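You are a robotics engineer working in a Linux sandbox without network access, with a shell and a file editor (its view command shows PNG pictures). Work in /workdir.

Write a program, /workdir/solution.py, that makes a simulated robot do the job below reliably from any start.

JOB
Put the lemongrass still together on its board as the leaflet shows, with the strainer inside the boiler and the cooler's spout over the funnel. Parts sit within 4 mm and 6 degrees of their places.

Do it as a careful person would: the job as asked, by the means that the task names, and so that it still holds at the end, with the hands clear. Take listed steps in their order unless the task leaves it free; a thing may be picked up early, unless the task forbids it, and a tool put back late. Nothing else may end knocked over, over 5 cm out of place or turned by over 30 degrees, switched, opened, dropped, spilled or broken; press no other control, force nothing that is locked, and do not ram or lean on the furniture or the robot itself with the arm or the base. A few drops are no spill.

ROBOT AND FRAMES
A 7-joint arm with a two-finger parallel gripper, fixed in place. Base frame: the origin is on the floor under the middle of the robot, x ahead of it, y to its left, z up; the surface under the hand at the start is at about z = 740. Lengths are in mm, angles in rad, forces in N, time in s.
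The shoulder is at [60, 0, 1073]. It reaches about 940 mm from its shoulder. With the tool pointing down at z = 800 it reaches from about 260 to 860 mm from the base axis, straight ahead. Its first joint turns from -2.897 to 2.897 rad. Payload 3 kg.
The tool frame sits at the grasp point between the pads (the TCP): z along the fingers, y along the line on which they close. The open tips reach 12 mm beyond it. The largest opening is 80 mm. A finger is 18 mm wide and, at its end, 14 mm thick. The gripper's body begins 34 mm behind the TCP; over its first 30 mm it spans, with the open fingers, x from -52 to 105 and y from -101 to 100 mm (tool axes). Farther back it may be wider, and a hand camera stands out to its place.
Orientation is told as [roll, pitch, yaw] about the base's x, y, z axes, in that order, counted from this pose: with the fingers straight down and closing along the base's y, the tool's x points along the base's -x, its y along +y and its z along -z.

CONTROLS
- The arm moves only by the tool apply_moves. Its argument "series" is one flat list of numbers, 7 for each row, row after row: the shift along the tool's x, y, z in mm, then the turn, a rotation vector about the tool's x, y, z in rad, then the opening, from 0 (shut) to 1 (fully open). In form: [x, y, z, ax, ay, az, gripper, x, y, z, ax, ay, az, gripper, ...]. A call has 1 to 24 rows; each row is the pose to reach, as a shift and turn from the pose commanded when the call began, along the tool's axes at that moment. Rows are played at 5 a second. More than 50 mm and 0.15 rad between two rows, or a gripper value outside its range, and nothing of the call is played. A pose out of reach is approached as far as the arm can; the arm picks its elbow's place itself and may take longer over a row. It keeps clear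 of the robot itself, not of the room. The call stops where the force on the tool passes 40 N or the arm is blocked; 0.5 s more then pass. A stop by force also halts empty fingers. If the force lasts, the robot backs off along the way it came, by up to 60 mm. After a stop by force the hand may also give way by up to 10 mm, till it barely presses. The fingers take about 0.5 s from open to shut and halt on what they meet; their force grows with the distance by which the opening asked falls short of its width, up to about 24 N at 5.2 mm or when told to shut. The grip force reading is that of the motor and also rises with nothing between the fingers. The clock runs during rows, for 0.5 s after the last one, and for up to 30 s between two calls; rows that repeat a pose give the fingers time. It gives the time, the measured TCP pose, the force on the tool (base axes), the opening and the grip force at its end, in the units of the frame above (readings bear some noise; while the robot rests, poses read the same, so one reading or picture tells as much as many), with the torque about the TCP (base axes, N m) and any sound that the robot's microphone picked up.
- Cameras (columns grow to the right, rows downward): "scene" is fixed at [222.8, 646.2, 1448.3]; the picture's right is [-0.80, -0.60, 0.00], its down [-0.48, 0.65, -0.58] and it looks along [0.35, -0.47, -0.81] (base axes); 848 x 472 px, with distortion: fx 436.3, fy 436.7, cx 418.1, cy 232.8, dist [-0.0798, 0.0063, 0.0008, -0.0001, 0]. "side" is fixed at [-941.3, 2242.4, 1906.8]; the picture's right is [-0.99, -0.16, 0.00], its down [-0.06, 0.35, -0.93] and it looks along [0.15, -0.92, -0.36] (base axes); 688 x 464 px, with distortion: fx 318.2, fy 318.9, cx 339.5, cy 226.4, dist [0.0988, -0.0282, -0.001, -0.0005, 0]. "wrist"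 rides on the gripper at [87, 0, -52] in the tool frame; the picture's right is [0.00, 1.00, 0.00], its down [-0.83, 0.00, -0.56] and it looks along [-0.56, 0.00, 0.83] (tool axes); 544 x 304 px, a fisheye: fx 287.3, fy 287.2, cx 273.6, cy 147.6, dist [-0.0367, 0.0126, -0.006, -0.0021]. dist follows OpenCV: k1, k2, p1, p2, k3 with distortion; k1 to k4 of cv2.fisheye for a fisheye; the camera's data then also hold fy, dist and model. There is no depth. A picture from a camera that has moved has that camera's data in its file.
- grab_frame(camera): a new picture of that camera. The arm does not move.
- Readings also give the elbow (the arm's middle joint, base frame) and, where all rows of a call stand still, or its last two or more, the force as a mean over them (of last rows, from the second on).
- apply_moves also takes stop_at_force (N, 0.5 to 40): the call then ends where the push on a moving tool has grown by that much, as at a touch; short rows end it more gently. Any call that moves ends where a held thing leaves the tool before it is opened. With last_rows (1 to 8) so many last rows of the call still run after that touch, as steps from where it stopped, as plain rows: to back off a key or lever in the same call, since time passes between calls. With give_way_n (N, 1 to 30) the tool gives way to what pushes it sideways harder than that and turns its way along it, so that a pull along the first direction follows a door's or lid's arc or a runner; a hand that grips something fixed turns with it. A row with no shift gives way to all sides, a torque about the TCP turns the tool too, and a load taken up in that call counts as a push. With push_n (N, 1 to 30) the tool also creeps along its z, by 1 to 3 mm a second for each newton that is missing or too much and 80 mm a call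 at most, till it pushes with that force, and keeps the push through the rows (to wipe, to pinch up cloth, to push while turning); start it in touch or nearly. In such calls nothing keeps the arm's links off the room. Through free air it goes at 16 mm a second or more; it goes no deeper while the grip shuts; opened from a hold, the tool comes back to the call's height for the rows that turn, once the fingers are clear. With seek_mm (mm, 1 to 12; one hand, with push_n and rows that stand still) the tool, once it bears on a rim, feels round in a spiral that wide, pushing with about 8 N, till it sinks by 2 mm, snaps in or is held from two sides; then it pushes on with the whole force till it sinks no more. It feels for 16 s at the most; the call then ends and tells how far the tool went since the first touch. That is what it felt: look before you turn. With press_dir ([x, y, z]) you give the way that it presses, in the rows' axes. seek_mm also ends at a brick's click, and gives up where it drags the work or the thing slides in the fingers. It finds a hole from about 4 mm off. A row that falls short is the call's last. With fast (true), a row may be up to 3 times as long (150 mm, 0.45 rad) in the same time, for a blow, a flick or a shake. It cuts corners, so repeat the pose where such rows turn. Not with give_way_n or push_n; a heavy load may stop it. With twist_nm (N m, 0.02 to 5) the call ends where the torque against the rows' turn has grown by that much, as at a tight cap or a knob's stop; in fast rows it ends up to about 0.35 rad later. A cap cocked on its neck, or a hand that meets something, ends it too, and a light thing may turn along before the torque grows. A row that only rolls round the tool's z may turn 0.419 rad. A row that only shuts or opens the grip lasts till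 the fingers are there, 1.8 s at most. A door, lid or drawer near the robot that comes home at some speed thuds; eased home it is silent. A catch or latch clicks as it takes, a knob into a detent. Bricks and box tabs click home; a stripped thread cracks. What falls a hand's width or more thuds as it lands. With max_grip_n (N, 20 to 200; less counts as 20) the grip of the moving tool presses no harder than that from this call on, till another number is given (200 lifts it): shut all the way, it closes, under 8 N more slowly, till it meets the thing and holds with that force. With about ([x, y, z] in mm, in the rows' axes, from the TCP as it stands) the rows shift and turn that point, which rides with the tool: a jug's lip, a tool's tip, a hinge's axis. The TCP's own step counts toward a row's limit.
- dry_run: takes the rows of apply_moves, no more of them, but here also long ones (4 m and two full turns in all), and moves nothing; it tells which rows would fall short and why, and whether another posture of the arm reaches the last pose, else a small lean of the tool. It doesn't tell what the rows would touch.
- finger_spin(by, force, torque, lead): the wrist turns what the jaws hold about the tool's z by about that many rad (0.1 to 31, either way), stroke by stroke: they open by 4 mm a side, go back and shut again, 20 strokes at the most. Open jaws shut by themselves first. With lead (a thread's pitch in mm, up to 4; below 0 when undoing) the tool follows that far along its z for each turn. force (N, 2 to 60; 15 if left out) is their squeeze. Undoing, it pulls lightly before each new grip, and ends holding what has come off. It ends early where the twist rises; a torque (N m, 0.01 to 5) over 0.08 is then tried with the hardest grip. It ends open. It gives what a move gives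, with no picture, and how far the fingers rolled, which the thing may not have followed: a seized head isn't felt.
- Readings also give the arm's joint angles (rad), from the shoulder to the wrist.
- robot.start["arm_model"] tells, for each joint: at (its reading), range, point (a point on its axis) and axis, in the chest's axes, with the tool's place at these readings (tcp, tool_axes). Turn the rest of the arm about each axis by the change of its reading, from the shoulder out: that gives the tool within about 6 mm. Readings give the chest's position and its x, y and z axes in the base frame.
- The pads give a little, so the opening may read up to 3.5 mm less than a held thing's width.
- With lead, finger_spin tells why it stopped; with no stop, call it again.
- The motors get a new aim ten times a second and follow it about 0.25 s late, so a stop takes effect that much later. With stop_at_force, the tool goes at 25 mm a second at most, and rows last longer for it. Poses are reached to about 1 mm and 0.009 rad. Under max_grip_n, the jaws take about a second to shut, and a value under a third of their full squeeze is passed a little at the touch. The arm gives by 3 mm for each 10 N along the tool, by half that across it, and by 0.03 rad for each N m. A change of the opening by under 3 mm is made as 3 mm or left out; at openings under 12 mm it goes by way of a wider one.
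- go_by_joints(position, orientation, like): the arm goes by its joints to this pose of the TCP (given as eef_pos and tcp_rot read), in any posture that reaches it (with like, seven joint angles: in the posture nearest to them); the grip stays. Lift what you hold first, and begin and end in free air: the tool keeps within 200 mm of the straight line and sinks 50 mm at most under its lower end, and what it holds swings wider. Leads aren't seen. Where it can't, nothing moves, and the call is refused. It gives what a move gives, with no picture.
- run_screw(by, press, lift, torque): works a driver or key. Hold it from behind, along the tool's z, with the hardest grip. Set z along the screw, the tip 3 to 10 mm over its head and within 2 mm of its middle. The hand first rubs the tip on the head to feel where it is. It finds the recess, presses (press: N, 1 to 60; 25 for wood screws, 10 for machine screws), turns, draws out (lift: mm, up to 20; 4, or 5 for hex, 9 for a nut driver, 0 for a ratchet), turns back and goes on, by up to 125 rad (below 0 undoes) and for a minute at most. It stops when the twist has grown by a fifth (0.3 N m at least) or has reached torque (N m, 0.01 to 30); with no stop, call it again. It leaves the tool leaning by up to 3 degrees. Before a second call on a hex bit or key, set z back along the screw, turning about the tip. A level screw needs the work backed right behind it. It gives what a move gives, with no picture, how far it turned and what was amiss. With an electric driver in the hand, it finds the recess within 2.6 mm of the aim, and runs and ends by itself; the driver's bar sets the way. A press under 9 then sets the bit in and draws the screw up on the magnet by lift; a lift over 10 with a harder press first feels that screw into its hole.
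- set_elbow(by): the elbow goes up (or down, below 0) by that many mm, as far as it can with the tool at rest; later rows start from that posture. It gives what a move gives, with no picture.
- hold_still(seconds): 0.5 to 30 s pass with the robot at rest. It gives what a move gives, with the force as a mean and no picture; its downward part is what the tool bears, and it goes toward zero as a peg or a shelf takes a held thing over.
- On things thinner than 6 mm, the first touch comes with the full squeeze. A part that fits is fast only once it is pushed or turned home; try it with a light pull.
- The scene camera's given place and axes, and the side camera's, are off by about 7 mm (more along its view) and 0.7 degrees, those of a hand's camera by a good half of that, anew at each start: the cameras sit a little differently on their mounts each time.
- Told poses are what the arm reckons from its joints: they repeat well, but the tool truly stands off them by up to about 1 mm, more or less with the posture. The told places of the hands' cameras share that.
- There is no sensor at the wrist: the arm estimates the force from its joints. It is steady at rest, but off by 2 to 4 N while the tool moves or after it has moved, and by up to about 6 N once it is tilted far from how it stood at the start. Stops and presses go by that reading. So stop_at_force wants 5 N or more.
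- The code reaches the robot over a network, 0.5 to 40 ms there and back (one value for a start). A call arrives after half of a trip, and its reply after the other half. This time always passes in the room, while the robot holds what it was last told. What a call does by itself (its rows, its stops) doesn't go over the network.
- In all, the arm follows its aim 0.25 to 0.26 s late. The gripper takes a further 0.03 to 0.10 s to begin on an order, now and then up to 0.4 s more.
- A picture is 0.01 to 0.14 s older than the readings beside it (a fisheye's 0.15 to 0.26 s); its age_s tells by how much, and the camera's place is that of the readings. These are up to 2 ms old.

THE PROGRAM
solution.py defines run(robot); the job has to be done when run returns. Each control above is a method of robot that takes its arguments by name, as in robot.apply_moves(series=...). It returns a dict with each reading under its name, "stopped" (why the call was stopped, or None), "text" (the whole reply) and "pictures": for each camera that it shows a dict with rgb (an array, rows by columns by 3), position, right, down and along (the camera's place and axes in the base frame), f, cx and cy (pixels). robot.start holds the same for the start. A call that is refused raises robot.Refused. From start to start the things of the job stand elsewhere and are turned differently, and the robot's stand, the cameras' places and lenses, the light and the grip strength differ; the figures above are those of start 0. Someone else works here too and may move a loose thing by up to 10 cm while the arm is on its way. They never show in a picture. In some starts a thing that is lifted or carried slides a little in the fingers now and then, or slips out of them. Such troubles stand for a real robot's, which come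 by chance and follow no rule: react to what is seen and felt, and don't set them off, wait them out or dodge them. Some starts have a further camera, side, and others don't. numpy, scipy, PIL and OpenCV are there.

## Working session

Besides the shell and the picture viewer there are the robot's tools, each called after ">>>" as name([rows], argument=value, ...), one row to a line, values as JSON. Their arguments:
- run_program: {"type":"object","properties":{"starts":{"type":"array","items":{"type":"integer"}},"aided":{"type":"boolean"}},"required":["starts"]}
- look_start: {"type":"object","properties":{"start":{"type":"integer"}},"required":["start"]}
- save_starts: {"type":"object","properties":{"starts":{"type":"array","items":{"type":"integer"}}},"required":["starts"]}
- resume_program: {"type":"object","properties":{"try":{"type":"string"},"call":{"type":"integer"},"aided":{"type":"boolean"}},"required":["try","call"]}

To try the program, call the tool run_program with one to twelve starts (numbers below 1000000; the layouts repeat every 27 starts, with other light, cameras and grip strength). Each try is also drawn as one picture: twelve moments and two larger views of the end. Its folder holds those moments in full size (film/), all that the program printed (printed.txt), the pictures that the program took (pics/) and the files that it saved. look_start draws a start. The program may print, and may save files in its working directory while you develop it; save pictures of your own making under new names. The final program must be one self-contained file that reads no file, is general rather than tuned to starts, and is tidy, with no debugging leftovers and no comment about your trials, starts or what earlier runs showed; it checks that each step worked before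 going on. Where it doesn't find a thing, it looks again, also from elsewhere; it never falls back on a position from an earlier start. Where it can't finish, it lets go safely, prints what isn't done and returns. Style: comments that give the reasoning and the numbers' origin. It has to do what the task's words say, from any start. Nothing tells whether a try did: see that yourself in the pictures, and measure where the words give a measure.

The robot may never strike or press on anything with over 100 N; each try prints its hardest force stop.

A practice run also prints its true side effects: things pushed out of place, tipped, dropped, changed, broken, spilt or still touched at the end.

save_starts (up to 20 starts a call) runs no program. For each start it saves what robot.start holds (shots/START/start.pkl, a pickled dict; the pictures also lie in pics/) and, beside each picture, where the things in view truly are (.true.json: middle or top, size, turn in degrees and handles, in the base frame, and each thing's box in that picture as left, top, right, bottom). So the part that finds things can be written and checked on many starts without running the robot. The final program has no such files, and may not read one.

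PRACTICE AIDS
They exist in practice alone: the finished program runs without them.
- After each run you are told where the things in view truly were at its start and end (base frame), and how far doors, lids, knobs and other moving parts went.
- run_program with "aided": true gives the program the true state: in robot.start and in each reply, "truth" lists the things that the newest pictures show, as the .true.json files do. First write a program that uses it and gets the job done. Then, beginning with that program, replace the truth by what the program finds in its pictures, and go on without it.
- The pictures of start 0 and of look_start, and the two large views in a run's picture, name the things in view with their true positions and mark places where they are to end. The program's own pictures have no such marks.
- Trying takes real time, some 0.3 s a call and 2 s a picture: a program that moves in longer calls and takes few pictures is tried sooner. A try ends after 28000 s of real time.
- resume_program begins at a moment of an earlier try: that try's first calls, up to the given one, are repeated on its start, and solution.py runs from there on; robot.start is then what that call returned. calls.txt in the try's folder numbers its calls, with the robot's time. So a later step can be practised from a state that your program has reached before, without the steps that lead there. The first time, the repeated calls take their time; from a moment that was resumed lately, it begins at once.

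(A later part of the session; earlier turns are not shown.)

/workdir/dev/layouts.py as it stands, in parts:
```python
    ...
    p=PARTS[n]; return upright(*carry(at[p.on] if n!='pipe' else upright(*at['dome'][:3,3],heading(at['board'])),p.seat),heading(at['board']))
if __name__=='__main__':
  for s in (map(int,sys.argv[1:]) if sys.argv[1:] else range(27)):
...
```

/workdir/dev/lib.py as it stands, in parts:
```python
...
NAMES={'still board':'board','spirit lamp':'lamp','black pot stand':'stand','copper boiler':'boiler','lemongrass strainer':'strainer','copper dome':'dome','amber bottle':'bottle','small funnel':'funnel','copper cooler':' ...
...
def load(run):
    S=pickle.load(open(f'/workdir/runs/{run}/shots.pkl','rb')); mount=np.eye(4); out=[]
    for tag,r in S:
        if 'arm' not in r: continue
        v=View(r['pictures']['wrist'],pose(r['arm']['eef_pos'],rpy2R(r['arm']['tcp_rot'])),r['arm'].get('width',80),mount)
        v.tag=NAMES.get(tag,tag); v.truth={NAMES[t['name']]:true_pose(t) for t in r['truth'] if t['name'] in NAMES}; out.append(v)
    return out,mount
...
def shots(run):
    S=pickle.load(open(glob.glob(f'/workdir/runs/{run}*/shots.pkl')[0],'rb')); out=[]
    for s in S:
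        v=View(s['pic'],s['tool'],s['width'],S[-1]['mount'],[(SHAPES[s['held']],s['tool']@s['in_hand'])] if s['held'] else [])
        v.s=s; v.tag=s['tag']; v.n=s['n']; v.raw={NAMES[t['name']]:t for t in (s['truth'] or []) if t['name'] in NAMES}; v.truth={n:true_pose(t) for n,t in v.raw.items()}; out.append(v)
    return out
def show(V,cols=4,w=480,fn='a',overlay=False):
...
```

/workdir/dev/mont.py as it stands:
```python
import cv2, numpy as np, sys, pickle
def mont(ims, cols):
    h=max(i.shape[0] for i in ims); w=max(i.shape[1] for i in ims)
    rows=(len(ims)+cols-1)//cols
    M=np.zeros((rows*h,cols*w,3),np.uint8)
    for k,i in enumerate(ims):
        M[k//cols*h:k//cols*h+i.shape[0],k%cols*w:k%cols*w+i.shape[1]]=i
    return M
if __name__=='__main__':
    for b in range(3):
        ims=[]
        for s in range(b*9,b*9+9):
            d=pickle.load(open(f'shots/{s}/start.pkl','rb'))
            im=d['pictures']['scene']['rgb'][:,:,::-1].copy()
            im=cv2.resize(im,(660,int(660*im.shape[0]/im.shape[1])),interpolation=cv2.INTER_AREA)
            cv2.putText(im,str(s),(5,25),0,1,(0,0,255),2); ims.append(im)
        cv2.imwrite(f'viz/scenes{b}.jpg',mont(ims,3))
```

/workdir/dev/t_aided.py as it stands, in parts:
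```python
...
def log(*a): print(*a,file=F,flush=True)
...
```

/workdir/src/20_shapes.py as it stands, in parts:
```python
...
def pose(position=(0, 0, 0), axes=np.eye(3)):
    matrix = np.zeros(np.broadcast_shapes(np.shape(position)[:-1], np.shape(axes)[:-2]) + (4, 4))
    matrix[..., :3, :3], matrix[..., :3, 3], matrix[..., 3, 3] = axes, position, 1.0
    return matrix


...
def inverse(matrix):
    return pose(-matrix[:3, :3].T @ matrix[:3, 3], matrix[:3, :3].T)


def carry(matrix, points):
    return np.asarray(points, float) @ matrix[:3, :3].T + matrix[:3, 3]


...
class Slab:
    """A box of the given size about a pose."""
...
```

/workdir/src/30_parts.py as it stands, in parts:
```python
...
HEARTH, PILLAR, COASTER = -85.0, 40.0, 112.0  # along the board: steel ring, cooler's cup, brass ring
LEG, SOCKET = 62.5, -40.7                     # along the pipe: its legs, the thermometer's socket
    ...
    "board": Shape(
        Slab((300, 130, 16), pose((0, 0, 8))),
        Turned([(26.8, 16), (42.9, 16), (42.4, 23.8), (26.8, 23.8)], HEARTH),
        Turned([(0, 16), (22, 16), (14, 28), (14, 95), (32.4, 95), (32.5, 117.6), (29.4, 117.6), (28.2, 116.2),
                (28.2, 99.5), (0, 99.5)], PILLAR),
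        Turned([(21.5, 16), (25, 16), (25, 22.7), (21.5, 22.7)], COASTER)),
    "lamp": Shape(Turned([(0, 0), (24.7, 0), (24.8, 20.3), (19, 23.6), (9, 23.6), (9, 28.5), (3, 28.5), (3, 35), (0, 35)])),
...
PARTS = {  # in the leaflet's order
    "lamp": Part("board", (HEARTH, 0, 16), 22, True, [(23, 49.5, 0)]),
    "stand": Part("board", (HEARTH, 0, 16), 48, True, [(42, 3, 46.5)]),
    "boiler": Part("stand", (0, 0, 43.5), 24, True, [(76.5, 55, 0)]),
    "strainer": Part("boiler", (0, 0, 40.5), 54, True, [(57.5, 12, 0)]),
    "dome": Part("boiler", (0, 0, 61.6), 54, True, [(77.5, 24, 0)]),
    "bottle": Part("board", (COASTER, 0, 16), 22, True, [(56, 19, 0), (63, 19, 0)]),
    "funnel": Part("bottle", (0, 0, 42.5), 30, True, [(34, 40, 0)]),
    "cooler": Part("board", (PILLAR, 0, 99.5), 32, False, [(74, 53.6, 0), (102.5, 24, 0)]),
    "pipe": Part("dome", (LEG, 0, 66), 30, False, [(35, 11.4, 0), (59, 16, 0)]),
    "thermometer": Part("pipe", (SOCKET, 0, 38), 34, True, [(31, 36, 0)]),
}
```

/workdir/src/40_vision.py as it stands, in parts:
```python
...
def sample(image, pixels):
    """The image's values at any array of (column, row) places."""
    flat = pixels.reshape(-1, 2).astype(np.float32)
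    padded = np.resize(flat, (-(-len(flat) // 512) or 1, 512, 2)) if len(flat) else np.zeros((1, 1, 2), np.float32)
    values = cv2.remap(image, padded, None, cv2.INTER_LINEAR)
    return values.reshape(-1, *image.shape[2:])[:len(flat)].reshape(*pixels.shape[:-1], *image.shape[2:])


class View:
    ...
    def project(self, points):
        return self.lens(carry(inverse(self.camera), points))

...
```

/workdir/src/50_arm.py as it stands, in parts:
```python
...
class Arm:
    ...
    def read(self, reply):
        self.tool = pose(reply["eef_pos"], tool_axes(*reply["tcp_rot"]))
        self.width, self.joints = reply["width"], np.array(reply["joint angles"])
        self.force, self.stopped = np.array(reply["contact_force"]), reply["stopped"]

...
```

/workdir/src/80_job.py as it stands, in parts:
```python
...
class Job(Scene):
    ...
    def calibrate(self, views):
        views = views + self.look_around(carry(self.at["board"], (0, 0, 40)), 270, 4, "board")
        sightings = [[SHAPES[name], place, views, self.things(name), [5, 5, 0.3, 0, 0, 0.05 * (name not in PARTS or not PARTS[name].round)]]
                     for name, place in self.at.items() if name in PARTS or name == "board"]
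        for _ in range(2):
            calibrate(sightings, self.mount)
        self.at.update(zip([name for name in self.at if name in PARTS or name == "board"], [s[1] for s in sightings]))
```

>>> run_program(starts=[7,9,11,13,14,16,17,18], aided=true)

```text
start 7: the program ran to its end; ended at 368 s after 222 calls; force stops 0; side effects: none; picture: runs/012_start7/film.png
truly, at the start (base frame, mm): still board middle [527.0, 422.0, 799.0], turned -132.0 degrees; spirit lamp middle [343.0, 723.0, 758.0], turned 90.0 degrees; black pot stand middle [134.0, 690.0, 764.0], turned -152.0 degrees; copper boiler middle [289.0, 454.0, 780.0], turned -44.0 degrees; lemongrass strainer middle [310.0, 601.0, 771.0], turned -100.0 degrees; copper dome middle [458.0, 765.0, 781.0], turned -28.0 degrees; amber bottle middle [360.0, 287.0, 769.0], turned 119.0 degrees; small funnel middle [583.0, 228.0, 758.0], turned 82.0 degrees; copper cooler middle [672.0, 84.0, 791.0], turned -72.0 degrees; copper pipe middle [735.0, 365.0, 769.0], turned 170.0 degrees; thermometer middle [643.0, 279.0, 756.0], turned -155.0 degrees
truly, at the end (base frame, mm): still board middle [527.0, 422.0, 799.0], turned -132.0 degrees; spirit lamp middle [585.0, 484.0, 776.0], turned -103.0 degrees; black pot stand middle [585.0, 484.0, 782.0], turned -178.0 degrees; copper boiler middle [586.0, 485.0, 839.0], turned 17.0 degrees; lemongrass strainer middle [587.0, 484.0, 870.0], turned -27.0 degrees; copper dome middle [587.0, 484.0, 902.0], turned 33.0 degrees; amber bottle middle [451.0, 338.0, 787.0], turned -58.0 degrees; small funnel middle [451.0, 338.0, 819.0], turned -147.0 degrees; copper cooler middle [484.0, 374.0, 891.0], turned -133.0 degrees; copper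 pipe middle [543.0, 438.0, 958.0], turned -133.0 degrees; thermometer middle [572.0, 468.0, 991.0], turned -87.0 degrees; leaflet middle [801.0, 554.0, 873.0], turned -48.0 degrees
10

start 9: the program ran to its end; ended at 358 s after 209 calls; force stops 0; side effects: none; picture: runs/012_start9/film.png
truly, at the start (base frame, mm): still board middle [496.0, 194.0, 799.0], turned 149.0 degrees; spirit lamp middle [301.0, 302.0, 758.0], turned -83.0 degrees; black pot stand middle [136.0, 532.0, 764.0], turned -9.0 degrees; copper boiler middle [353.0, 473.0, 780.0], turned -47.0 degrees; lemongrass strainer middle [204.0, 337.0, 771.0], turned -30.0 degrees; copper dome middle [565.0, 360.0, 781.0], turned -40.0 degrees; amber bottle middle [610.0, 5.0, 769.0], turned -14.0 degrees; small funnel middle [558.0, -56.0, 758.0], turned 170.0 degrees; copper cooler middle [659.0, -98.0, 791.0], turned -121.0 degrees; copper pipe middle [673.0, 255.0, 769.0], turned -18.0 degrees; thermometer middle [820.0, 22.0, 760.0], turned -49.0 degrees
truly, at the end (base frame, mm): still board middle [496.0, 194.0, 799.0], turned 149.0 degrees; black pot stand middle [568.0, 152.0, 782.0], turned -75.0 degrees; copper boiler middle [569.0, 152.0, 839.0], turned -122.0 degrees; copper dome middle [569.0, 152.0, 902.0], turned 164.0 degrees; amber bottle middle [400.0, 251.0, 787.0], turned 29.0 degrees; small funnel middle [400.0, 252.0, 819.0], turned -61.0 degrees; copper cooler middle [506.0, -20.0, 758.0], turned -132.0 degrees; copper pipe middle [673.0, 255.0, 769.0], turned -18.0 degrees; thermometer middle [820.0, 22.0, 760.0], turned -49.0 degrees; drilled block middle [820.0, 75.0, 748.0], turned -49.0 degrees
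7

start 11: the program ran to its end; ended at 418 s after 255 calls; force stops 0; side effects: none; picture: runs/012_start11/film.png
truly, at the start (base frame, mm): still board middle [648.0, 270.0, 799.0], turned -45.0 degrees; spirit lamp middle [310.0, 322.0, 758.0], turned -92.0 degrees; black pot stand middle [188.0, 383.0, 764.0], turned 101.0 degrees; copper boiler middle [370.0, 438.0, 780.0], turned -18.0 degrees; lemongrass strainer middle [495.0, 520.0, 771.0], turned -54.0 degrees; copper dome middle [273.0, 645.0, 781.0], turned 95.0 degrees; amber bottle middle [481.0, 286.0, 769.0], turned 127.0 degrees; small funnel middle [628.0, 111.0, 758.0], turned 74.0 degrees; copper cooler middle [544.0, 59.0, 791.0], turned -18.0 degrees; copper pipe middle [763.0, -31.0, 769.0], turned -50.0 degrees; thermometer middle [785.0, -185.0, 756.0], turned -80.0 degrees
truly, at the end (base frame, mm): still board middle [648.0, 270.0, 799.0], turned -45.0 degrees; black pot stand middle [588.0, 329.0, 782.0], turned 89.0 degrees; copper boiler middle [589.0, 330.0, 839.0], turned 71.0 degrees; lemongrass strainer middle [589.0, 329.0, 870.0], turned 46.0 degrees; copper dome middle [588.0, 330.0, 902.0], turned 30.0 degrees; amber bottle middle [728.0, 191.0, 791.0], turned -78.0 degrees; small funnel middle [752.0, 151.0, 762.0], turned 12.0 degrees; copper cooler middle [693.0, 225.0, 891.0], turned -45.0 degrees; copper pipe middle [632.0, 286.0, 958.0], turned -45.0 degrees; thermometer middle [602.0, 316.0, 991.0], turned -90.0 degrees; leaflet middle [804.0, 478.0, 873.0], turned -53.0 degrees
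10

start 13: the program ran to its end; ended at 225 s after 140 calls; force stops 0; side effects: none; picture: runs/012_start13/film.png
truly, at the start (base frame, mm): still board middle [559.0, 276.0, 799.0], turned -45.0 degrees; spirit lamp middle [507.0, 93.0, 758.0], turned -100.0 degrees; black pot stand middle [284.0, 344.0, 764.0], turned 97.0 degrees; copper boiler middle [443.0, 493.0, 780.0], turned -46.0 degrees; lemongrass strainer middle [228.0, 457.0, 771.0], turned 92.0 degrees; copper dome middle [348.0, 625.0, 781.0], turned 152.0 degrees; amber bottle middle [605.0, 79.0, 769.0], turned 23.0 degrees; small funnel middle [689.0, 301.0, 758.0], turned 148.0 degrees; copper cooler middle [683.0, -39.0, 791.0], turned -58.0 degrees; copper pipe middle [719.0, 24.0, 769.0], turned 136.0 degrees; thermometer middle [763.0, 222.0, 756.0], turned 86.0 degrees
truly, at the end (base frame, mm): still board middle [559.0, 276.0, 799.0], turned -45.0 degrees; spirit lamp middle [499.0, 336.0, 776.0], turned -151.0 degrees; black pot stand middle [499.0, 335.0, 782.0], turned 105.0 degrees; copper boiler middle [443.0, 493.0, 780.0], turned -46.0 degrees; lemongrass strainer middle [228.0, 457.0, 771.0], turned 92.0 degrees; copper dome middle [348.0, 625.0, 781.0], turned 152.0 degrees; amber bottle middle [638.0, 196.0, 790.0], turned -107.0 degrees; small funnel middle [638.0, 259.0, 776.0], turned 111.0 degrees; copper cooler middle [603.0, 230.0, 891.0], turned -45.0 degrees; copper pipe middle [719.0, 24.0, 769.0], turned 136.0 degrees; thermometer middle [763.0, 222.0, 756.0], turned 86.0 degrees; leaflet middle [749.0, 480.0, 873.0], turned -46.0 degrees; drilled block middle [803.0, 95.0, 748.0], turned -45.0 degrees
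5

start 14: the program ran to its end; ended at 200 s after 124 calls; force stops 0; side effects: none; picture: runs/012_start14/film.png
truly, at the start (base frame, mm): still board middle [494.0, 315.0, 799.0], turned 139.0 degrees; spirit lamp middle [383.0, 226.0, 758.0], turned -51.0 degrees; black pot stand middle [73.0, 589.0, 764.0], turned 129.0 degrees; copper boiler middle [232.0, 445.0, 780.0], turned -52.0 degrees; lemongrass strainer middle [419.0, 623.0, 771.0], turned -161.0 degrees; copper dome middle [283.0, 654.0, 781.0], turned 124.0 degrees; amber bottle middle [662.0, -19.0, 769.0], turned -174.0 degrees; small funnel middle [465.0, 143.0, 758.0], turned -12.0 degrees; copper cooler middle [586.0, 68.0, 791.0], turned 41.0 degrees; copper pipe middle [699.0, 360.0, 769.0], turned 153.0 degrees; thermometer middle [838.0, 223.0, 756.0], turned -115.0 degrees
truly, at the end (base frame, mm): still board middle [494.0, 315.0, 799.0], turned 139.0 degrees; spirit lamp middle [558.0, 259.0, 776.0], turned -27.0 degrees; black pot stand middle [73.0, 589.0, 764.0], turned 129.0 degrees; copper boiler middle [232.0, 445.0, 780.0], turned -52.0 degrees; lemongrass strainer middle [419.0, 623.0, 771.0], turned -161.0 degrees; copper dome middle [283.0, 654.0, 781.0], turned 124.0 degrees; amber bottle middle [411.0, 389.0, 787.0], turned -41.0 degrees; small funnel middle [411.0, 390.0, 819.0], turned 138.0 degrees; copper cooler middle [446.0, 357.0, 891.0], turned 140.0 degrees; copper pipe middle [699.0, 360.0, 769.0], turned 153.0 degrees; thermometer middle [838.0, 223.0, 756.0], turned -115.0 degrees; leaflet middle [783.0, 511.0, 873.0], turned -51.0 degrees; drilled block middle [732.0, 166.0, 748.0], turned -45.0 degrees
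4

start 16: the program ran to its end; ended at 371 s after 224 calls; force stops 0; side effects: none; picture: runs/012_start16/film.png
truly, at the start (base frame, mm): still board middle [557.0, 339.0, 799.0], turned -47.0 degrees; spirit lamp middle [201.0, 550.0, 758.0], turned -19.0 degrees; black pot stand middle [251.0, 439.0, 764.0], turned 129.0 degrees; copper boiler middle [391.0, 500.0, 780.0], turned 124.0 degrees; lemongrass strainer middle [191.0, 651.0, 771.0], turned -41.0 degrees; copper dome middle [409.0, 675.0, 781.0], turned 61.0 degrees; amber bottle middle [755.0, -18.0, 769.0], turned -12.0 degrees; small funnel middle [453.0, 254.0, 758.0], turned -11.0 degrees; copper cooler middle [653.0, 66.0, 791.0], turned -75.0 degrees; copper pipe middle [673.0, 432.0, 769.0], turned -25.0 degrees; thermometer middle [503.0, 172.0, 756.0], turned -128.0 degrees; drilled block middle [803.0, 166.0, 748.0], turned -45.0 degrees
truly, at the end (base frame, mm): still board middle [557.0, 339.0, 799.0], turned -47.0 degrees; black pot stand middle [499.0, 402.0, 782.0], turned -151.0 degrees; copper boiler middle [499.0, 403.0, 839.0], turned -47.0 degrees; copper dome middle [499.0, 402.0, 902.0], turned -16.0 degrees; amber bottle middle [633.0, 258.0, 791.0], turned -151.0 degrees; small funnel middle [679.0, 202.0, 752.0], turned -161.0 degrees; copper cooler middle [601.0, 293.0, 891.0], turned -47.0 degrees; copper pipe middle [542.0, 356.0, 958.0], turned -47.0 degrees; thermometer middle [514.0, 385.0, 991.0], turned -92.0 degrees; leaflet middle [717.0, 651.0, 873.0], turned -37.0 degrees
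10

start 17: the program ran to its end; ended at 257 s after 159 calls; force stops 0; side effects: still boiler on the floor; picture: runs/012_start17/film.png
truly, at the start (base frame, mm): still board middle [351.0, 362.0, 799.0], turned 39.0 degrees; spirit lamp middle [150.0, 367.0, 758.0], turned 160.0 degrees; black pot stand middle [22.0, 528.0, 764.0], turned -79.0 degrees; copper boiler middle [249.0, 506.0, 780.0], turned 137.0 degrees; lemongrass strainer middle [158.0, 653.0, 771.0], turned -20.0 degrees; copper dome middle [322.0, 619.0, 781.0], turned 97.0 degrees; amber bottle middle [576.0, 59.0, 769.0], turned -25.0 degrees; small funnel middle [593.0, 300.0, 758.0], turned 56.0 degrees; copper cooler middle [403.0, 137.0, 791.0], turned -44.0 degrees; copper pipe middle [504.0, 285.0, 769.0], turned -131.0 degrees; thermometer middle [789.0, 306.0, 756.0], turned 43.0 degrees; drilled block middle [697.0, 131.0, 748.0], turned -45.0 degrees
truly, at the end (base frame, mm): still board middle [351.0, 362.0, 799.0], turned 39.0 degrees; spirit lamp middle [285.0, 308.0, 776.0], turned 129.0 degrees; black pot stand middle [287.0, 309.0, 782.0], turned -65.0 degrees; copper boiler middle [618.0, 758.0, 40.0], turned 127.0 degrees; lemongrass strainer middle [158.0, 653.0, 771.0], turned -20.0 degrees; copper dome middle [322.0, 619.0, 781.0], turned 97.0 degrees; amber bottle middle [437.0, 433.0, 787.0], turned 5.0 degrees; small funnel middle [438.0, 432.0, 819.0], turned 86.0 degrees; copper cooler middle [401.0, 403.0, 891.0], turned 39.0 degrees; copper pipe middle [504.0, 285.0, 769.0], turned -131.0 degrees; thermometer middle [789.0, 306.0, 756.0], turned 43.0 degrees; leaflet middle [608.0, 614.0, 873.0], turned -45.0 degrees
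5

start 18: the program ran to its end; ended at 393 s after 229 calls; force stops 0; side effects: still thermometer on the floor; picture: runs/012_start18/film.png
truly, at the start (base frame, mm): still board middle [626.0, 397.0, 799.0], turned 133.0 degrees; spirit lamp middle [180.0, 596.0, 758.0], turned -70.0 degrees; black pot stand middle [303.0, 449.0, 764.0], turned -93.0 degrees; copper boiler middle [438.0, 327.0, 780.0], turned 89.0 degrees; lemongrass strainer middle [395.0, 544.0, 771.0], turned 166.0 degrees; copper dome middle [464.0, 719.0, 781.0], turned 103.0 degrees; amber bottle middle [579.0, 181.0, 769.0], turned 132.0 degrees; small funnel middle [531.0, 244.0, 758.0], turned -26.0 degrees; copper cooler middle [744.0, -60.0, 791.0], turned -164.0 degrees; copper pipe middle [830.0, -23.0, 769.0], turned 129.0 degrees; thermometer middle [655.0, 171.0, 756.0], turned 39.0 degrees
truly, at the end (base frame, mm): still board middle [626.0, 397.0, 799.0], turned 133.0 degrees; black pot stand middle [684.0, 335.0, 782.0], turned 86.0 degrees; copper boiler middle [684.0, 336.0, 839.0], turned -91.0 degrees; lemongrass strainer middle [683.0, 336.0, 870.0], turned 13.0 degrees; copper dome middle [684.0, 335.0, 902.0], turned 148.0 degrees; amber bottle middle [549.0, 479.0, 787.0], turned -152.0 degrees; small funnel middle [548.0, 480.0, 819.0], turned 103.0 degrees; copper cooler middle [582.0, 443.0, 891.0], turned 134.0 degrees; copper pipe middle [641.0, 381.0, 958.0], turned 134.0 degrees; leaflet middle [835.0, 501.0, 873.0], turned -37.0 degrees; drilled block middle [838.0, 131.0, 748.0], turned -45.0 degrees
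10
```

```bash
cd /workdir; for s in 7 9 11 13 14 16 17 18; do echo == $s; grep -E "^mount|TROUBLE|now|left the|Error|False" runs/012_start$s/log.txt | sed 's/the commanded pose is now the measured one//; s/ boar.*//' | cut -c1-150; grep short runs/012_start$s/log.txt | grep -v TROUBLE| tr -d '\n' | sed 's/   short / | /g; s/ rel//g'; echo; done
```

```text
== 7
mount (-2.5 1.9 -1.6) (0.1 0.3 0.0)
 | 1.4 (-84.9 1.6 18.0) 0 | 1.7 (-84.9 1.6 18.0) 0 | -0.8 (-86.3 1.7 59.0) 0 | -1.1 (-86.2 3.1 99.0) 0 | -0.9 (-86.2 3.1 121.0) 0 | 2.7 (112.5 -0.9 18.0) 0 | 2.3 (113.3 -0.3 61.0) 0 | 1.1 (40.4 0.6 100.0) 0 | 4.6 (-22.6 1.2 189.0) 0 | 9.5 (-64.3 2.7 235.0) 0
== 9
mount (0.2 -1.6 -2.7) (-0.1 0.2 0.3)
      call 99 t 168.6 stopped in row 6: the held thing left the tool;  F [-1.2, 0.4, 1.1] w 0.0
   TROUBLE the strainer could not be lifted tool (203.2 336.3 840.4)
   now [210.0, 327.0, 771.0] [740.0, 802.0] 0
      call 197 t 335.9 heard: thud|stopped in row 5: the held thing left the tool;  F [-0.7, 1.3, 1.3] w 0.0
   TROUBLE the arm stopped short (stopped in row 5: the held thing left the tool; ) tool (588.8 -35.1 907.2)
   now [506.0, -20.0, 758.0] [714.0, 802.0] 90
   now [506.0, -20.0, 758.0] [714.0, 802.0] 90
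 | 2.2 (-85.2 0.1 18.0) 0 | 2.5 (-83.3 -1.1 18.0) 0 | -0.4 (-84.2 -1.6 59.0) 0 | -0.9 (-84.2 -1.6 99.0) 0 | -0.5 (-84.2 -1.6 121.0) 0 | 1.4 (111.6 0.6 18.0) 0 | 2.2 (112.2 -0.3 61.0) 0
== 11
mount (2.3 0.2 6.9) (-0.1 0.4 0.1)
      call 82 t 143.4 stopped in row 6: the held thing left the tool;  F [-0.6, -0.9, 0.5] w 0.0
   TROUBLE the arm stopped short (stopped in row 6: the held thing left the tool; ) tool (415.9 425.2 878.3)
   now [389.0, 437.0, 780.0] [740.0, 820.0] 0
      call 133 t 220.0 stopped in row 6: the held thing left the tool;  F [0.9, -0.7, 0.4] w 0.0
   TROUBLE the arm stopped short (stopped in row 6: the held thing left the tool; ) tool (306.1 626.5 876.2)
   now [289.0, 637.0, 781.0] [740.0, 822.0] 0
   locate funnel False 0.24 moved (0.0 0.0 0.0) err (-23.2 39.5 60.7)  tilt 96
 | 1.7 (-85.6 -0.7 18.0) 0 | 2.1 (-84.1 -0.7 18.0) 0 | -1.2 (-84.9 0.0 59.0) 0 | -1.5 (-83.4 0.0 99.0) 0 | -0.5 (-84.9 0.0 121.0) 0 | 0.1 (112.4 0.7 16.0) 15 | 21.7 (157.7 -10.6 -2.0) 96 | 1.1 (39.6 0.0 100.0) 0 | 4.0 (-22.6 0.0 189.0) 0 | 8.7 (-65.1 0.0 235.0) 0
== 13
mount (1.1 -1.2 3.2) (0.1 0.1 0.4)
   TROUBLE the arm stopped short (None) tool (464.8 463.7 890.9)
   now [443.0, 493.0, 780.0] [740.0, 820.0] 0
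   TROUBLE the arm stopped short (None) tool (463.7 465.4 947.1)
   now [443.0, 493.0, 780.0] [740.0, 820.0] 0
   TROUBLE the arm stopped short (None) tool (461.9 468.0 995.3)
   now [443.0, 493.0, 780.0] [740.0, 820.0] 0
   locate bottle False 0.12 moved (0.0 0.0 0.0) err (-1.7 4.6 0.6)  tilt 13
   locate funnel False 0.24 moved (0.0 0.0 0.0) err (-1.7 -58.4 41.1)  tilt 180
      call 18 t 27.0 out of reach, approached as far as the arm can: row 3 (row 3: joint 1 at its end (1 is at the shoulder); short by 11.0 mm and 0.017 rad) F [-0.8, -0.3, -1.1] w 79.9      call 20 t 27.8 out of reach, approached as far as the arm can: row 1 (row 1: joint 1 at its end (1 is at the shoulder); short by 4.0 mm and 0.0 rad) F [-0.4, -0.3, -0.9] w 79.9 | 1.7 (-84.9 0.0 18.0) 0 | 1.7 (-84.1 -0.7 18.0) 0      call 72 t 124.7 out of reach, approached as far as the arm can: row 5 (row 5: joint 1 at its end (1 is at the shoulder); short by 28.0 mm and 0.052 rad) F [-0.4, -0.4, -0.8] w 73.3      call 76 t 128.5 out of reach, approached as far as the arm can: row 1 (row 1: joint 1 at its end (1 is at the shoulder); short by 6.0 mm and 0.0 rad) F [1.5, -0.3, -1.1] w 72.9      call 80 t 132.4 out of reach, approached as far as the arm can: row 2 (row 2: joint 1 at its end (1 is at the shoulder); short by 18.0 mm and 0.017 rad) F [0.1, -0.1, 0.2] w 72.9 | 0.7 (112.4 -0.7 16.0) 13 | 21.6 (67.9 43.8 18.0) 180 | 1.5 (39.6 -1.4 100.0) 0
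== 14
mount (-3.2 0.7 -2.7) (-0.0 -0.2 0.0)
   TROUBLE the arm stopped short (None) tool (422.6 467.5 885.8)
   now [73.0, 589.0, 764.0] [740.0, 788.0] 0
   TROUBLE the arm stopped short (None) tool (419.1 470.4 944.5)
   now [73.0, 589.0, 764.0] [740.0, 788.0] 0
   TROUBLE the arm stopped short (None) tool (413.2 476.1 1001.7)
   now [73.0, 589.0, 764.0] [740.0, 788.0] 0
   hand False 0.27 slid (0.0 0.0 0.0) (0.0 0.0 0.0) err (-0.3 0.1 1.1) tilt 1 w 17.1
      call 18 t 26.5 out of reach, approached as far as the arm can: row 3 (row 3: joint 1 at its end (1 is at the shoulder); short by 13.0 mm and 0.017 rad) F [1.3, -0.2, -0.8] w 80.0      call 20 t 27.2 out of reach, approached as far as the arm can: row 1 (row 1: joint 1 at its end (1 is at the shoulder); short by 4.0 mm and 0.0 rad) F [2.0, 0.3, -0.2] w 80.0 | 2.3 (-85.0 0.3 18.0) 0      call 52 t 86.7 out of reach, approached as far as the arm can: row 10 (row 10: joint 1 at its end (1 is at the shoulder); short by 28.0 mm and 0.052 rad) F [1.0, -0.5, -3.3] w 21.4      call 56 t 90.8 out of reach, approached as far as the arm can: row 2 (row 2: joint 1 at its end (1 is at the shoulder); short by 13.0 mm and 0.017 rad) F [1.9, 0.1, -0.7] w 21.1      call 60 t 95.2 out of reach, approached as far as the arm can: row 2 (row 2: joint 1 at its end (1 is at the shoulder); short by 9.0 mm and 0.017 rad) F [-0.1, 0.8, -3.1] w 21.1 | 2.9 (111.2 -1.4 18.0) 0 | 2.1 (111.8 -2.2 61.0) 0 | 1.0 (39.8 -0.6 100.0) 0
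== 16
mount (0.7 -2.0 1.3) (-0.1 -0.2 0.1)
   locate bottle False 0.27 moved (0.0 0.0 0.0) err (0.8 -0.2 0.2)  tilt 18
   locate bottle False 0.17 moved (0.0 0.0 0.0) err (0.8 -0.2 0.2)  tilt 18
   locate funnel False 0.15 moved (0.0 0.0 0.0) err (-45.2 55.8 77.7)  tilt 61
   locate thermometer False 0.18 moved (0.0 0.0 0.0) err (-0.9 3.1 -10.0)  tilt 0
 | 2.1 (-85.6 -0.9 18.0) 0 | 2.3 (-85.6 0.5 18.0) 0 | -0.9 (-85.7 2.0 59.0) 0 | -0.7 (-84.9 1.3 99.0) 0 | -0.5 (-86.4 1.2 121.0) 0 | -2.0 (111.1 0.3 16.0) 18 | 22.7 (183.4 -4.2 -19.0) 61 | 1.5 (39.7 0.8 100.0) 0 | 3.7 (-22.7 0.6 189.0) 0 | 9.3 (-63.0 -0.1 235.0) 0
== 17
mount (0.8 2.8 6.0) (0.2 -0.3 -0.3)
      call 77 t 127.7 stopped in row 6: the held thing left the tool;  F [-0.2, -1.2, -1.4] w 0.0
   TROUBLE the boiler could not be lifted tool (248.2 506.6 861.6)
   now [248.0, 500.0, 780.0] [740.0, 820.0] 0
      call 91 t 148.0 stopped in row 12: the held thing left the tool;  F [1.1, -0.4, -0.4] w 0.0
   TROUBLE the arm stopped short (stopped in row 12: the held thing left the tool; ) tool (283.9 354.9 951.5)
   now [143.0, 260.0, 772.0] [707.0, 838.0] 25
   now [618.0, 758.0, 40.0] [0.0, 80.0] 0
 | 1.9 (-85.3 -0.4 18.0) 0 | 0.8 (-83.9 -0.3 18.0) 0 | 0.3 (110.9 0.3 18.0) 0 | 2.6 (111.7 -0.4 61.0) 0 | 0.7 (40.7 0.4 100.0) 0
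== 18
mount (-1.5 -1.0 5.2) (0.0 0.1 0.2)
   locate
   hand False 0.23 slid (0.0 0.0 0.0) (0.0 0.0 0.0) err (0.3 -1.4 -0.2) tilt 2 w 10.6
   hand False 0.26 slid (0.0 0.0 0.0) (0.0 0.0 0.0) err (0.7 -0.7 0.2) tilt 2 w 10.6
   locate cooler False 0.14 moved (0.0 0.0 0.0) err (-1.2 -0.8 -0.5) yaw -0.1 tilt 0
   locate thermometer False 0.14 moved (0.0 0.0 0.0) err (479.4 118.4 966.7)  tilt 90
 | 1.6 (-85.6 -0.9 18.0) 0 | 1.3 (-84.9 -0.1 18.0) 0 | -1.3 (-84.2 -0.8 59.0) 0 | -2.7 (-83.5 -0.1 99.0) 0 | -0.5 (-84.9 -0.1 121.0) 0 | 6.5 (111.8 1.1 18.0) 0 | 1.8 (113.9 0.4 61.0) 0 | 0.9 (39.7 0.4 100.0) 0 | 2.0 (-21.9 -0.1 189.0) 0 | 19.1 (178.1 431.4 -742.0) 90
```

```bash
cd /workdir; for s in 11 13 16 18; do echo == $s; sed -n '/^bottle/,/^funnel/p' runs/012_start$s/log.txt | cut -c1-130 | sed -n '4,9p'; done; sed -n '/^thermo/,$p' runs/012_start18/log.txt | cut -c1-150; cd dev; python3 - <<'E'
from lib import *
V=[]
for s in (11,13,16): V+=[v for v in shots(f'012_start{s}') if v.tag=='bottle'][1:]
V+=[v for v in shots(f'012_start18') if v.tag=='thermometer'][1:]
show(V,4,480)
E
```

```text
== 11
   hand True 0.43 slid (-1.6 0.4 2.0) (-0.1 0.1 -0.0) err (-1.6 0.5 -2.7) tilt 1 w 18.2
   lean 10 t 273.1
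   hand True 0.53 slid (-8.1 -0.3 4.7) (0.3 0.2 0.0) err (5.2 -6.7 -8.5) tilt 1 w 18.2
   locate board True 0.63 moved (-0.7 1.2 -0.0) err (-0.4 0.5 0.2) yaw -0.0 tilt 0
      call 175 t 293.4 stopped in row 8: force F [0.3, 0.2, 1.4] w 18.2
   locate bottle True 0.33 moved (-3.1 2.9 -0.0) err (-4.3 3.2 0.2)  tilt 15
== 13
   hand True 0.74 slid (0.1 0.1 -0.9) (0.0 -1.1 0.0) err (0.7 0.2 1.0) tilt 0 w 18.2
   lean 10 t 148.6
   hand True 0.49 slid (-8.5 0.3 7.9) (0.1 1.5 0.0) err (5.0 -4.2 -7.3) tilt 1 w 18.5
   locate board True 0.63 moved (0.2 1.3 0.0) err (0.4 0.2 0.6) yaw -0.1 tilt 0
      call 99 t 163.3 stopped in row 8: force F [-0.4, -0.3, 0.5] w 18.2
   locate bottle True 0.32 moved (-2.3 3.8 0.0) err (-1.7 4.6 0.6)  tilt 13
== 16
   hand True 0.74 slid (0.1 -0.1 -0.5) (0.1 -1.1 0.0) err (-0.2 0.5 0.8) tilt 0 w 18.2
   lean 10 t 230.6
   hand True 0.49 slid (-12.3 -0.3 9.4) (0.2 0.3 0.0) err (7.4 -7.4 -10.5) tilt 1 w 18.2
   locate board True 0.57 moved (0.7 -0.4 -0.0) err (-0.0 0.4 0.2) yaw 0.3 tilt 0
      call 143 t 247.7 stopped in row 9: force F [-1.6, -1.5, 2.9] w 18.2
   locate bottle False 0.27 moved (0.0 0.0 0.0) err (0.8 -0.2 0.2)  tilt 18
== 18
   hand True 0.74 slid (0.4 -0.1 -0.6) (-0.2 -0.8 -0.0) err (-1.2 -0.1 0.4) tilt 1 w 18.2
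   lean 10 t 248.5
   hand True 0.40 slid (0.9 -0.0 0.0) (-0.1 0.9 -0.0) err (0.2 -2.2 1.0) tilt 1 w 18.2
   locate board False 0.28 moved (0.0 0.0 0.0) err (-1.0 0.2 -0.2) yaw 0.2 tilt 0
      call 146 t 259.1 stopped in row 5: force F [0.8, -0.9, 1.9] w 18.2
   locate bottle True 0.66 moved (-1.5 -1.4 0.0) err (-0.9 -0.5 -2.0)  tilt 0
thermometer call 211
   locate thermometer True 0.72 moved (0.2 0.5 0.0) err (-0.5 -0.1 0.5)  tilt 0
   locate thermometer True 0.69 moved (0.1 -0.2 -0.0) err (-0.5 -0.3 0.5)  tilt 0
   hand True 0.66 slid (-3.8 0.4 1.6) (-0.1 -1.6 -0.0) err (-1.9 3.1 -1.0) tilt 0 w 34.6
   lean 0 t 379.7
   hand True 0.65 slid (-1.5 -0.1 1.6) (-0.1 1.1 0.0) err (-4.6 0.2 -2.2) tilt 2 w 34.6
   locate pipe True 0.66 moved (-0.3 0.1 0.0) err (-0.6 -0.1 -2.3) yaw -0.4 tilt 0
      call 226 t 389.0 stopped in row 7: force F [1.0, 1.3, -0.1] w 34.6
      call 227 t 390.4 heard: thud F [1.0, 1.4, -0.7] w 53.6
      call 228 t 392.7 heard: thud F [1.1, 1.4, -1.1] w 53.6
   locate thermometer False 0.14 moved (0.0 0.0 0.0) err (479.4 118.4 966.7)  tilt 90
   short 19.1 rel (178.1 431.4 -742.0) 90
```

View /workdir/viz/a.jpg

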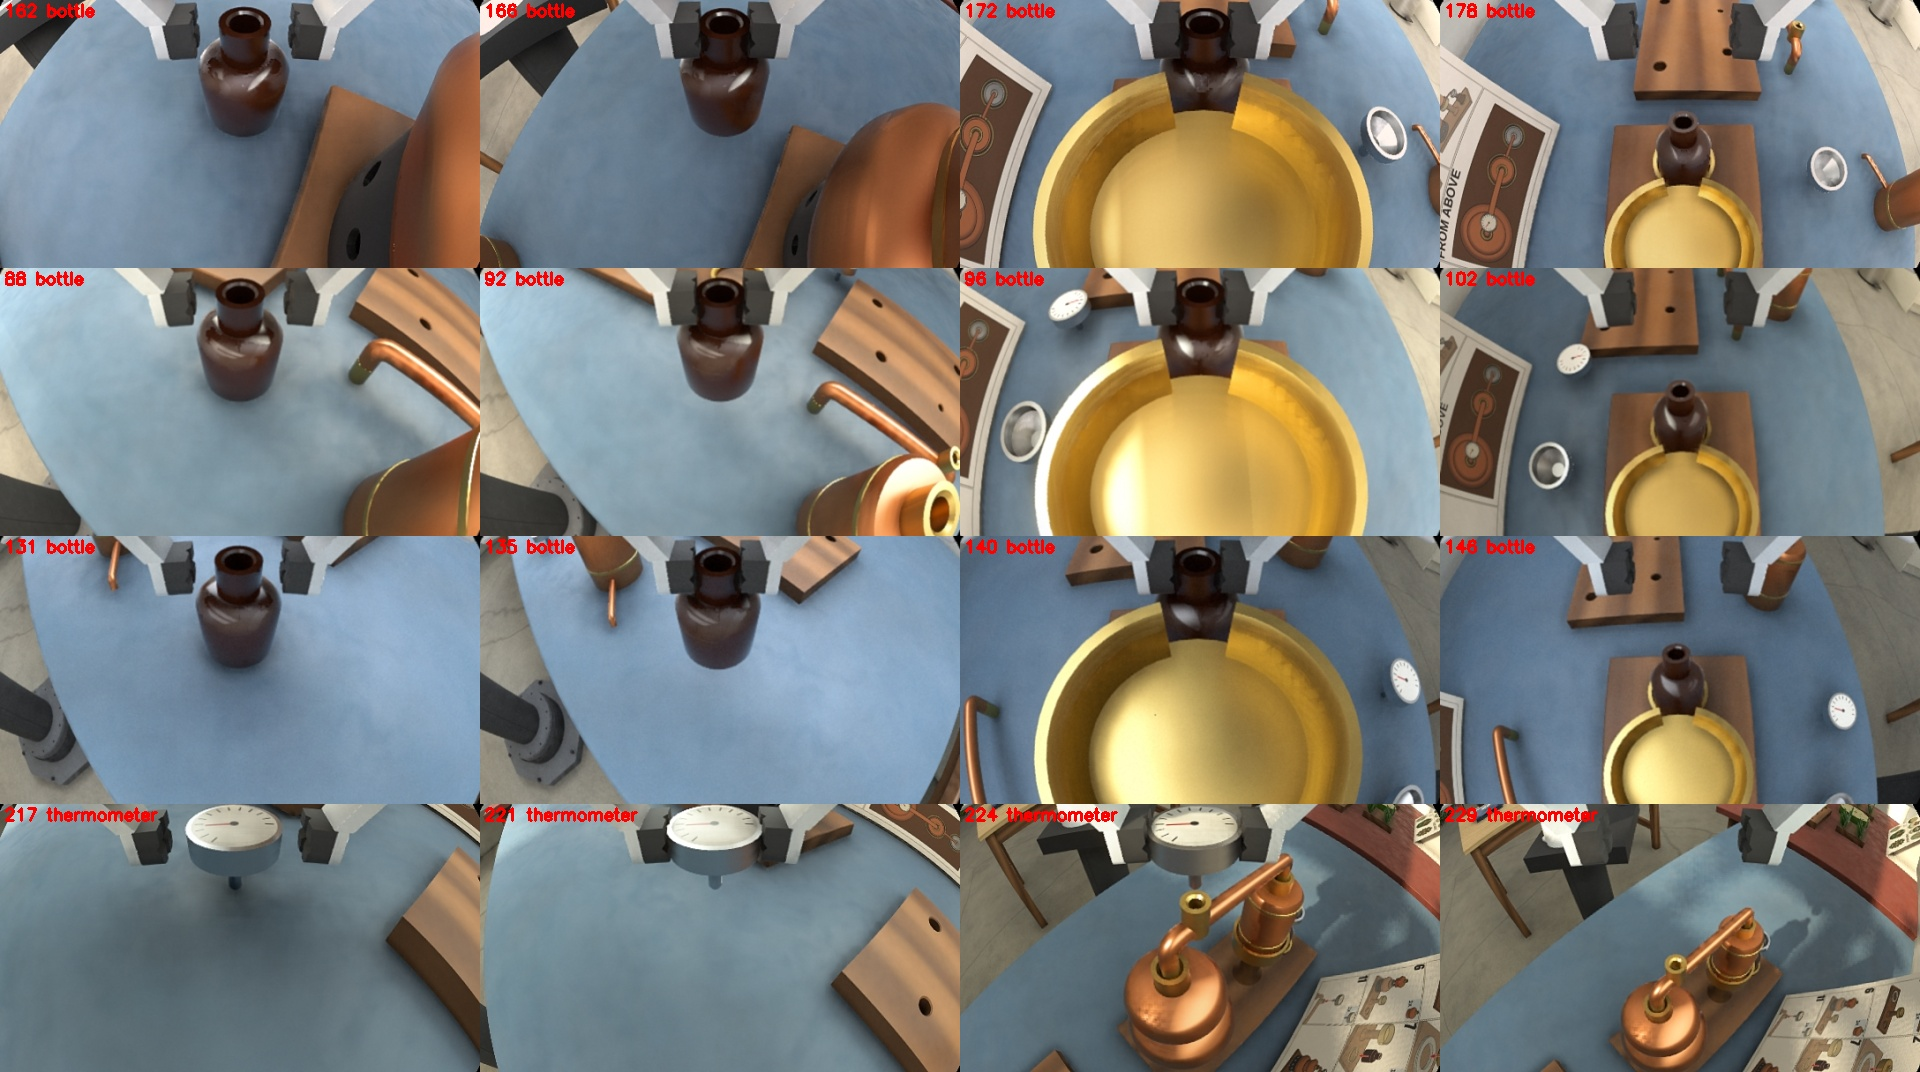

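```bash
cd /workdir/dev; cat > slides.py <<'E'
from lib import *
for run in sorted(glob.glob(f'/workdir/runs/{sys.argv[1]}_*/shots.pkl')):
    S=pickle.load(open(run,'rb')); out=[]; ref=None
    for s in S:
        T={NAMES.get(t['name']):t for t in s['truth']}
        n=s['held'] or s['tag']
        if n not in T: continue
        c=carry(inverse(s['tool']),T[n]['centre'])
        if not s['held']: ref=c; continue
        if np.linalg.norm(c-ref)>1.9 or T[n]['tilt']>1: out.append(f"{n[:4]}@{s['n']} {np.round(c-ref,1)} t{T[n]['tilt']}")
    print(run.split('/')[3],'; '.join(out))
E
python3 slides.py 012; cd ..; for s in 9 11 17; do grep -B3 "left the tool; the" runs/012_start$s/log.txt | grep -v locate | cut -c1-100; done; sed -n 76,82p runs/012_start11/calls.txt | tr '\n' ';';  sed -n 85,91p runs/012_start17/calls.txt | tr '\n' ';'; sed -n 191,197p runs/012_start9/calls.txt | tr '\n' ';'
```

```text
012_start11 lamp@42 [-0.8  0.2  3.6] t0; lamp@45 [-1.7  0.1  8.9] t1; boil@97 [1.2 0.9 1.8] t0; funn@193 [-0.4  1.2  3.8] t1; pipe@230 [ 1.6 -0.2 -2. ] t2
012_start13 
012_start14 
012_start16 
012_start17 lamp@42 [-1.7 -0.5  0.9] t0; lamp@45 [-1.8  0.1  1. ] t1; funn@132 [ 3.   1.6 -0.2] t0; funn@135 [ 2.9  0.7 -0.1] t0
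012_start18 stan@62 [ 2.8 -0.9  0.6] t1; stan@67 [ 3.3 -1.3  0.2] t1; cool@185 [-0.8  1.9  1.6] t1; pipe@202 [ 0.6 -0.8 -0.2] t2; pipe@205 [ 0.7 -0.1 -0.8] t2; ther@224 [-0.6  0.6  0.6] t2
012_start7 lamp@41 [-0.3 -1.7  1.5] t0; lamp@45 [1.5 0.1 2.3] t1; boil@81 [ 2.5 -0.1 -0.7] t0; boil@84 [ 2.7  0.9 -1.1] t1; stra@100 [-1.8 -0.6 -0.6] t0; dome@121 [ 2.1 -1.  -1.7] t0; bott@136 [ 1.3 -0.2 -1.4] t1; pipe@195 [-1.5 -0.  -2. ] t2
012_start9 lamp@44 [-0.8  1.2  4.6] t3; dome@136 [ 0.  -0.2  2.1] t0
strainer call 91
      call 99 t 168.6 stopped in row 6: the held thing left the tool; the commanded pose is now the 
--
   hand True 0.82 slid (0.0 -0.0 -1.3) (0.1 -0.6 -0.1) err (-0.4 0.2 1.5) tilt 0 w 54.1
   lean 0 t 332.6
      call 197 t 335.9 heard: thud|stopped in row 5: the held thing left the tool; the commanded pos
   TROUBLE the arm stopped short (stopped in row 5: the held thing left the tool; the commanded pose
   hand True 0.65 slid (0.1 0.6 -0.1) (0.1 0.4 -0.0) err (-1.1 -0.3 -0.1) tilt 0 w 55.7
   lean 0 t 141.7
      call 82 t 143.4 stopped in row 6: the held thing left the tool; the commanded pose is now the 
   TROUBLE the arm stopped short (stopped in row 6: the held thing left the tool; the commanded pose
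--
   hand True 0.73 slid (-0.6 0.2 0.6) (-0.0 -0.4 -0.0) err (-0.7 -0.5 -0.3) tilt 0 w 23.7
   lean 0 t 218.2
      call 133 t 220.0 stopped in row 6: the held thing left the tool; the commanded pose is now the
   TROUBLE the arm stopped short (stopped in row 6: the held thing left the tool; the commanded pose
boiler call 69
      call 77 t 127.7 stopped in row 6: the held thing left the tool; the commanded pose is now the 
--
   hand True 0.64 slid (1.1 0.5 -0.7) (0.0 0.6 -0.0) err (-0.4 0.1 0.1) tilt 0 w 54.8
   lean 0 t 140.0
      call 91 t 148.0 stopped in row 12: the held thing left the tool; the commanded pose is now the
   TROUBLE the arm stopped short (stopped in row 12: the held thing left the tool; the commanded pos
76 137.3 s apply_moves;77 137.3 s grab_frame;78 138.5 s apply_moves;79 139.8 s apply_moves;80 141.7 s apply_moves;81 141.7 s grab_frame;82 143.4 s apply_moves;85 135.5 s grab_frame;86 136.7 s apply_moves;87 138.1 s apply_moves;88 140.0 s apply_moves;89 140.0 s grab_frame;90 145.3 s apply_moves;91 148.0 s apply_moves;191 328.2 s grab_frame;192 329.4 s apply_moves;193 330.7 s apply_moves;194 332.6 s apply_moves;195 332.6 s grab_frame;196 334.5 s apply_moves;197 335.9 s apply_moves;
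```

```bash
cd /workdir; python3 - <<'E'
s=open('src/30_parts.py').read()
s=s.replace("Slab((300, 130, 16), pose((0, 0, 8)))","Slab((300, 130, 18), pose((0, 0, 9)))")
s=s.replace("[(26.8, 16), (42.9, 16), (42.4, 23.8), (26.8, 23.8)]","[(27, 18), (43.5, 18), (42.4, 24), (27, 24)]").replace("[(0, 16), (22, 16), (14, 28)","[(0, 18), (22, 18), (14, 28)")
s=s.replace("[(21.5, 16), (25, 16), (25, 22.7), (21.5, 22.7)]","[(21.5, 18), (25, 18), (25, 23), (21.5, 23)]")
s=s.replace("(HEARTH, 0, 16)","(HEARTH, 0, 18)").replace("(COASTER, 0, 16)","(COASTER, 0, 18)").replace("(0, 0, 43.5)","(0, 0, 41)").replace("(0, 0, 40.5)","(0, 0, 40)").replace("(0, 0, 61.6), 54","(0, 0, 62), 54").replace("(0, 0, 42.5)","(0, 0, 43)").replace("(PILLAR, 0, 99.5)","(PILLAR, 0, 100)").replace("(LEG, 0, 66)","(LEG, 0, 68)").replace("(SOCKET, 0, 38), 34","(SOCKET, 0, 46), 27")
open('src/30_parts.py','w').write(s)
E
cd dev; cat > mosaic.py <<'E'
from lib import *
def surveys():
    for r in sorted(glob.glob('/workdir/runs/009_*')):
        V,m=load(r.split('/')[-1]); yield r.split('/')[-1],V[:10],m
    for r in sorted(glob.glob('/workdir/runs/01[12]_*')):
        V=shots(r.split('/')[-1]); yield r.split('/')[-1],V[:10],V[0].mount
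if __name__=='__main__':
    ims=[]
    X,Y=np.meshgrid(np.arange(1250,-250,-4.),np.arange(1200,-700,-4.),indexing='ij'); P=np.stack([X,Y,0*X+740],-1)
    for name,V,m in surveys():
        if name[-2:] not in('27','29','30','33','36','37','t9','18'): continue
        num=0;den=0;rgb=0
        bs=[]
        for v in V:
            sm=cv2.GaussianBlur(v.rgb,(0,0),1.0)+6; b=np.log(sm[...,2]/sm[...,0]); px=v.project(P); f=sample(v.free,px)>0.99
            bs.append(np.where(f,sample(b,px),np.nan))
        bs=np.array(bs); import warnings; warnings.simplefilter('ignore')
        med=np.nanmedian(bs,0); b0=np.nanmedian(med[med>np.nanpercentile(med,75)]); n=np.isfinite(bs).sum(0)
        im=cv2.applyColorMap(np.clip(np.nan_to_num((med-b0)*128+200,nan=0),0,255).astype(np.uint8),cv2.COLORMAP_TURBO); im[n==0]=0; im[n==1]//=2
        cv2.putText(im,f'{name} {b0:.2f}',(4,16),0,0.55,(255,255,255),2); cv2.circle(im,(300,312),5,(255,255,255),-1); ims.append(im)
    cv2.imwrite('/workdir/viz/a.jpg',mont(ims,4))
E
python3 mosaic.py
```

```text
(no output)
```

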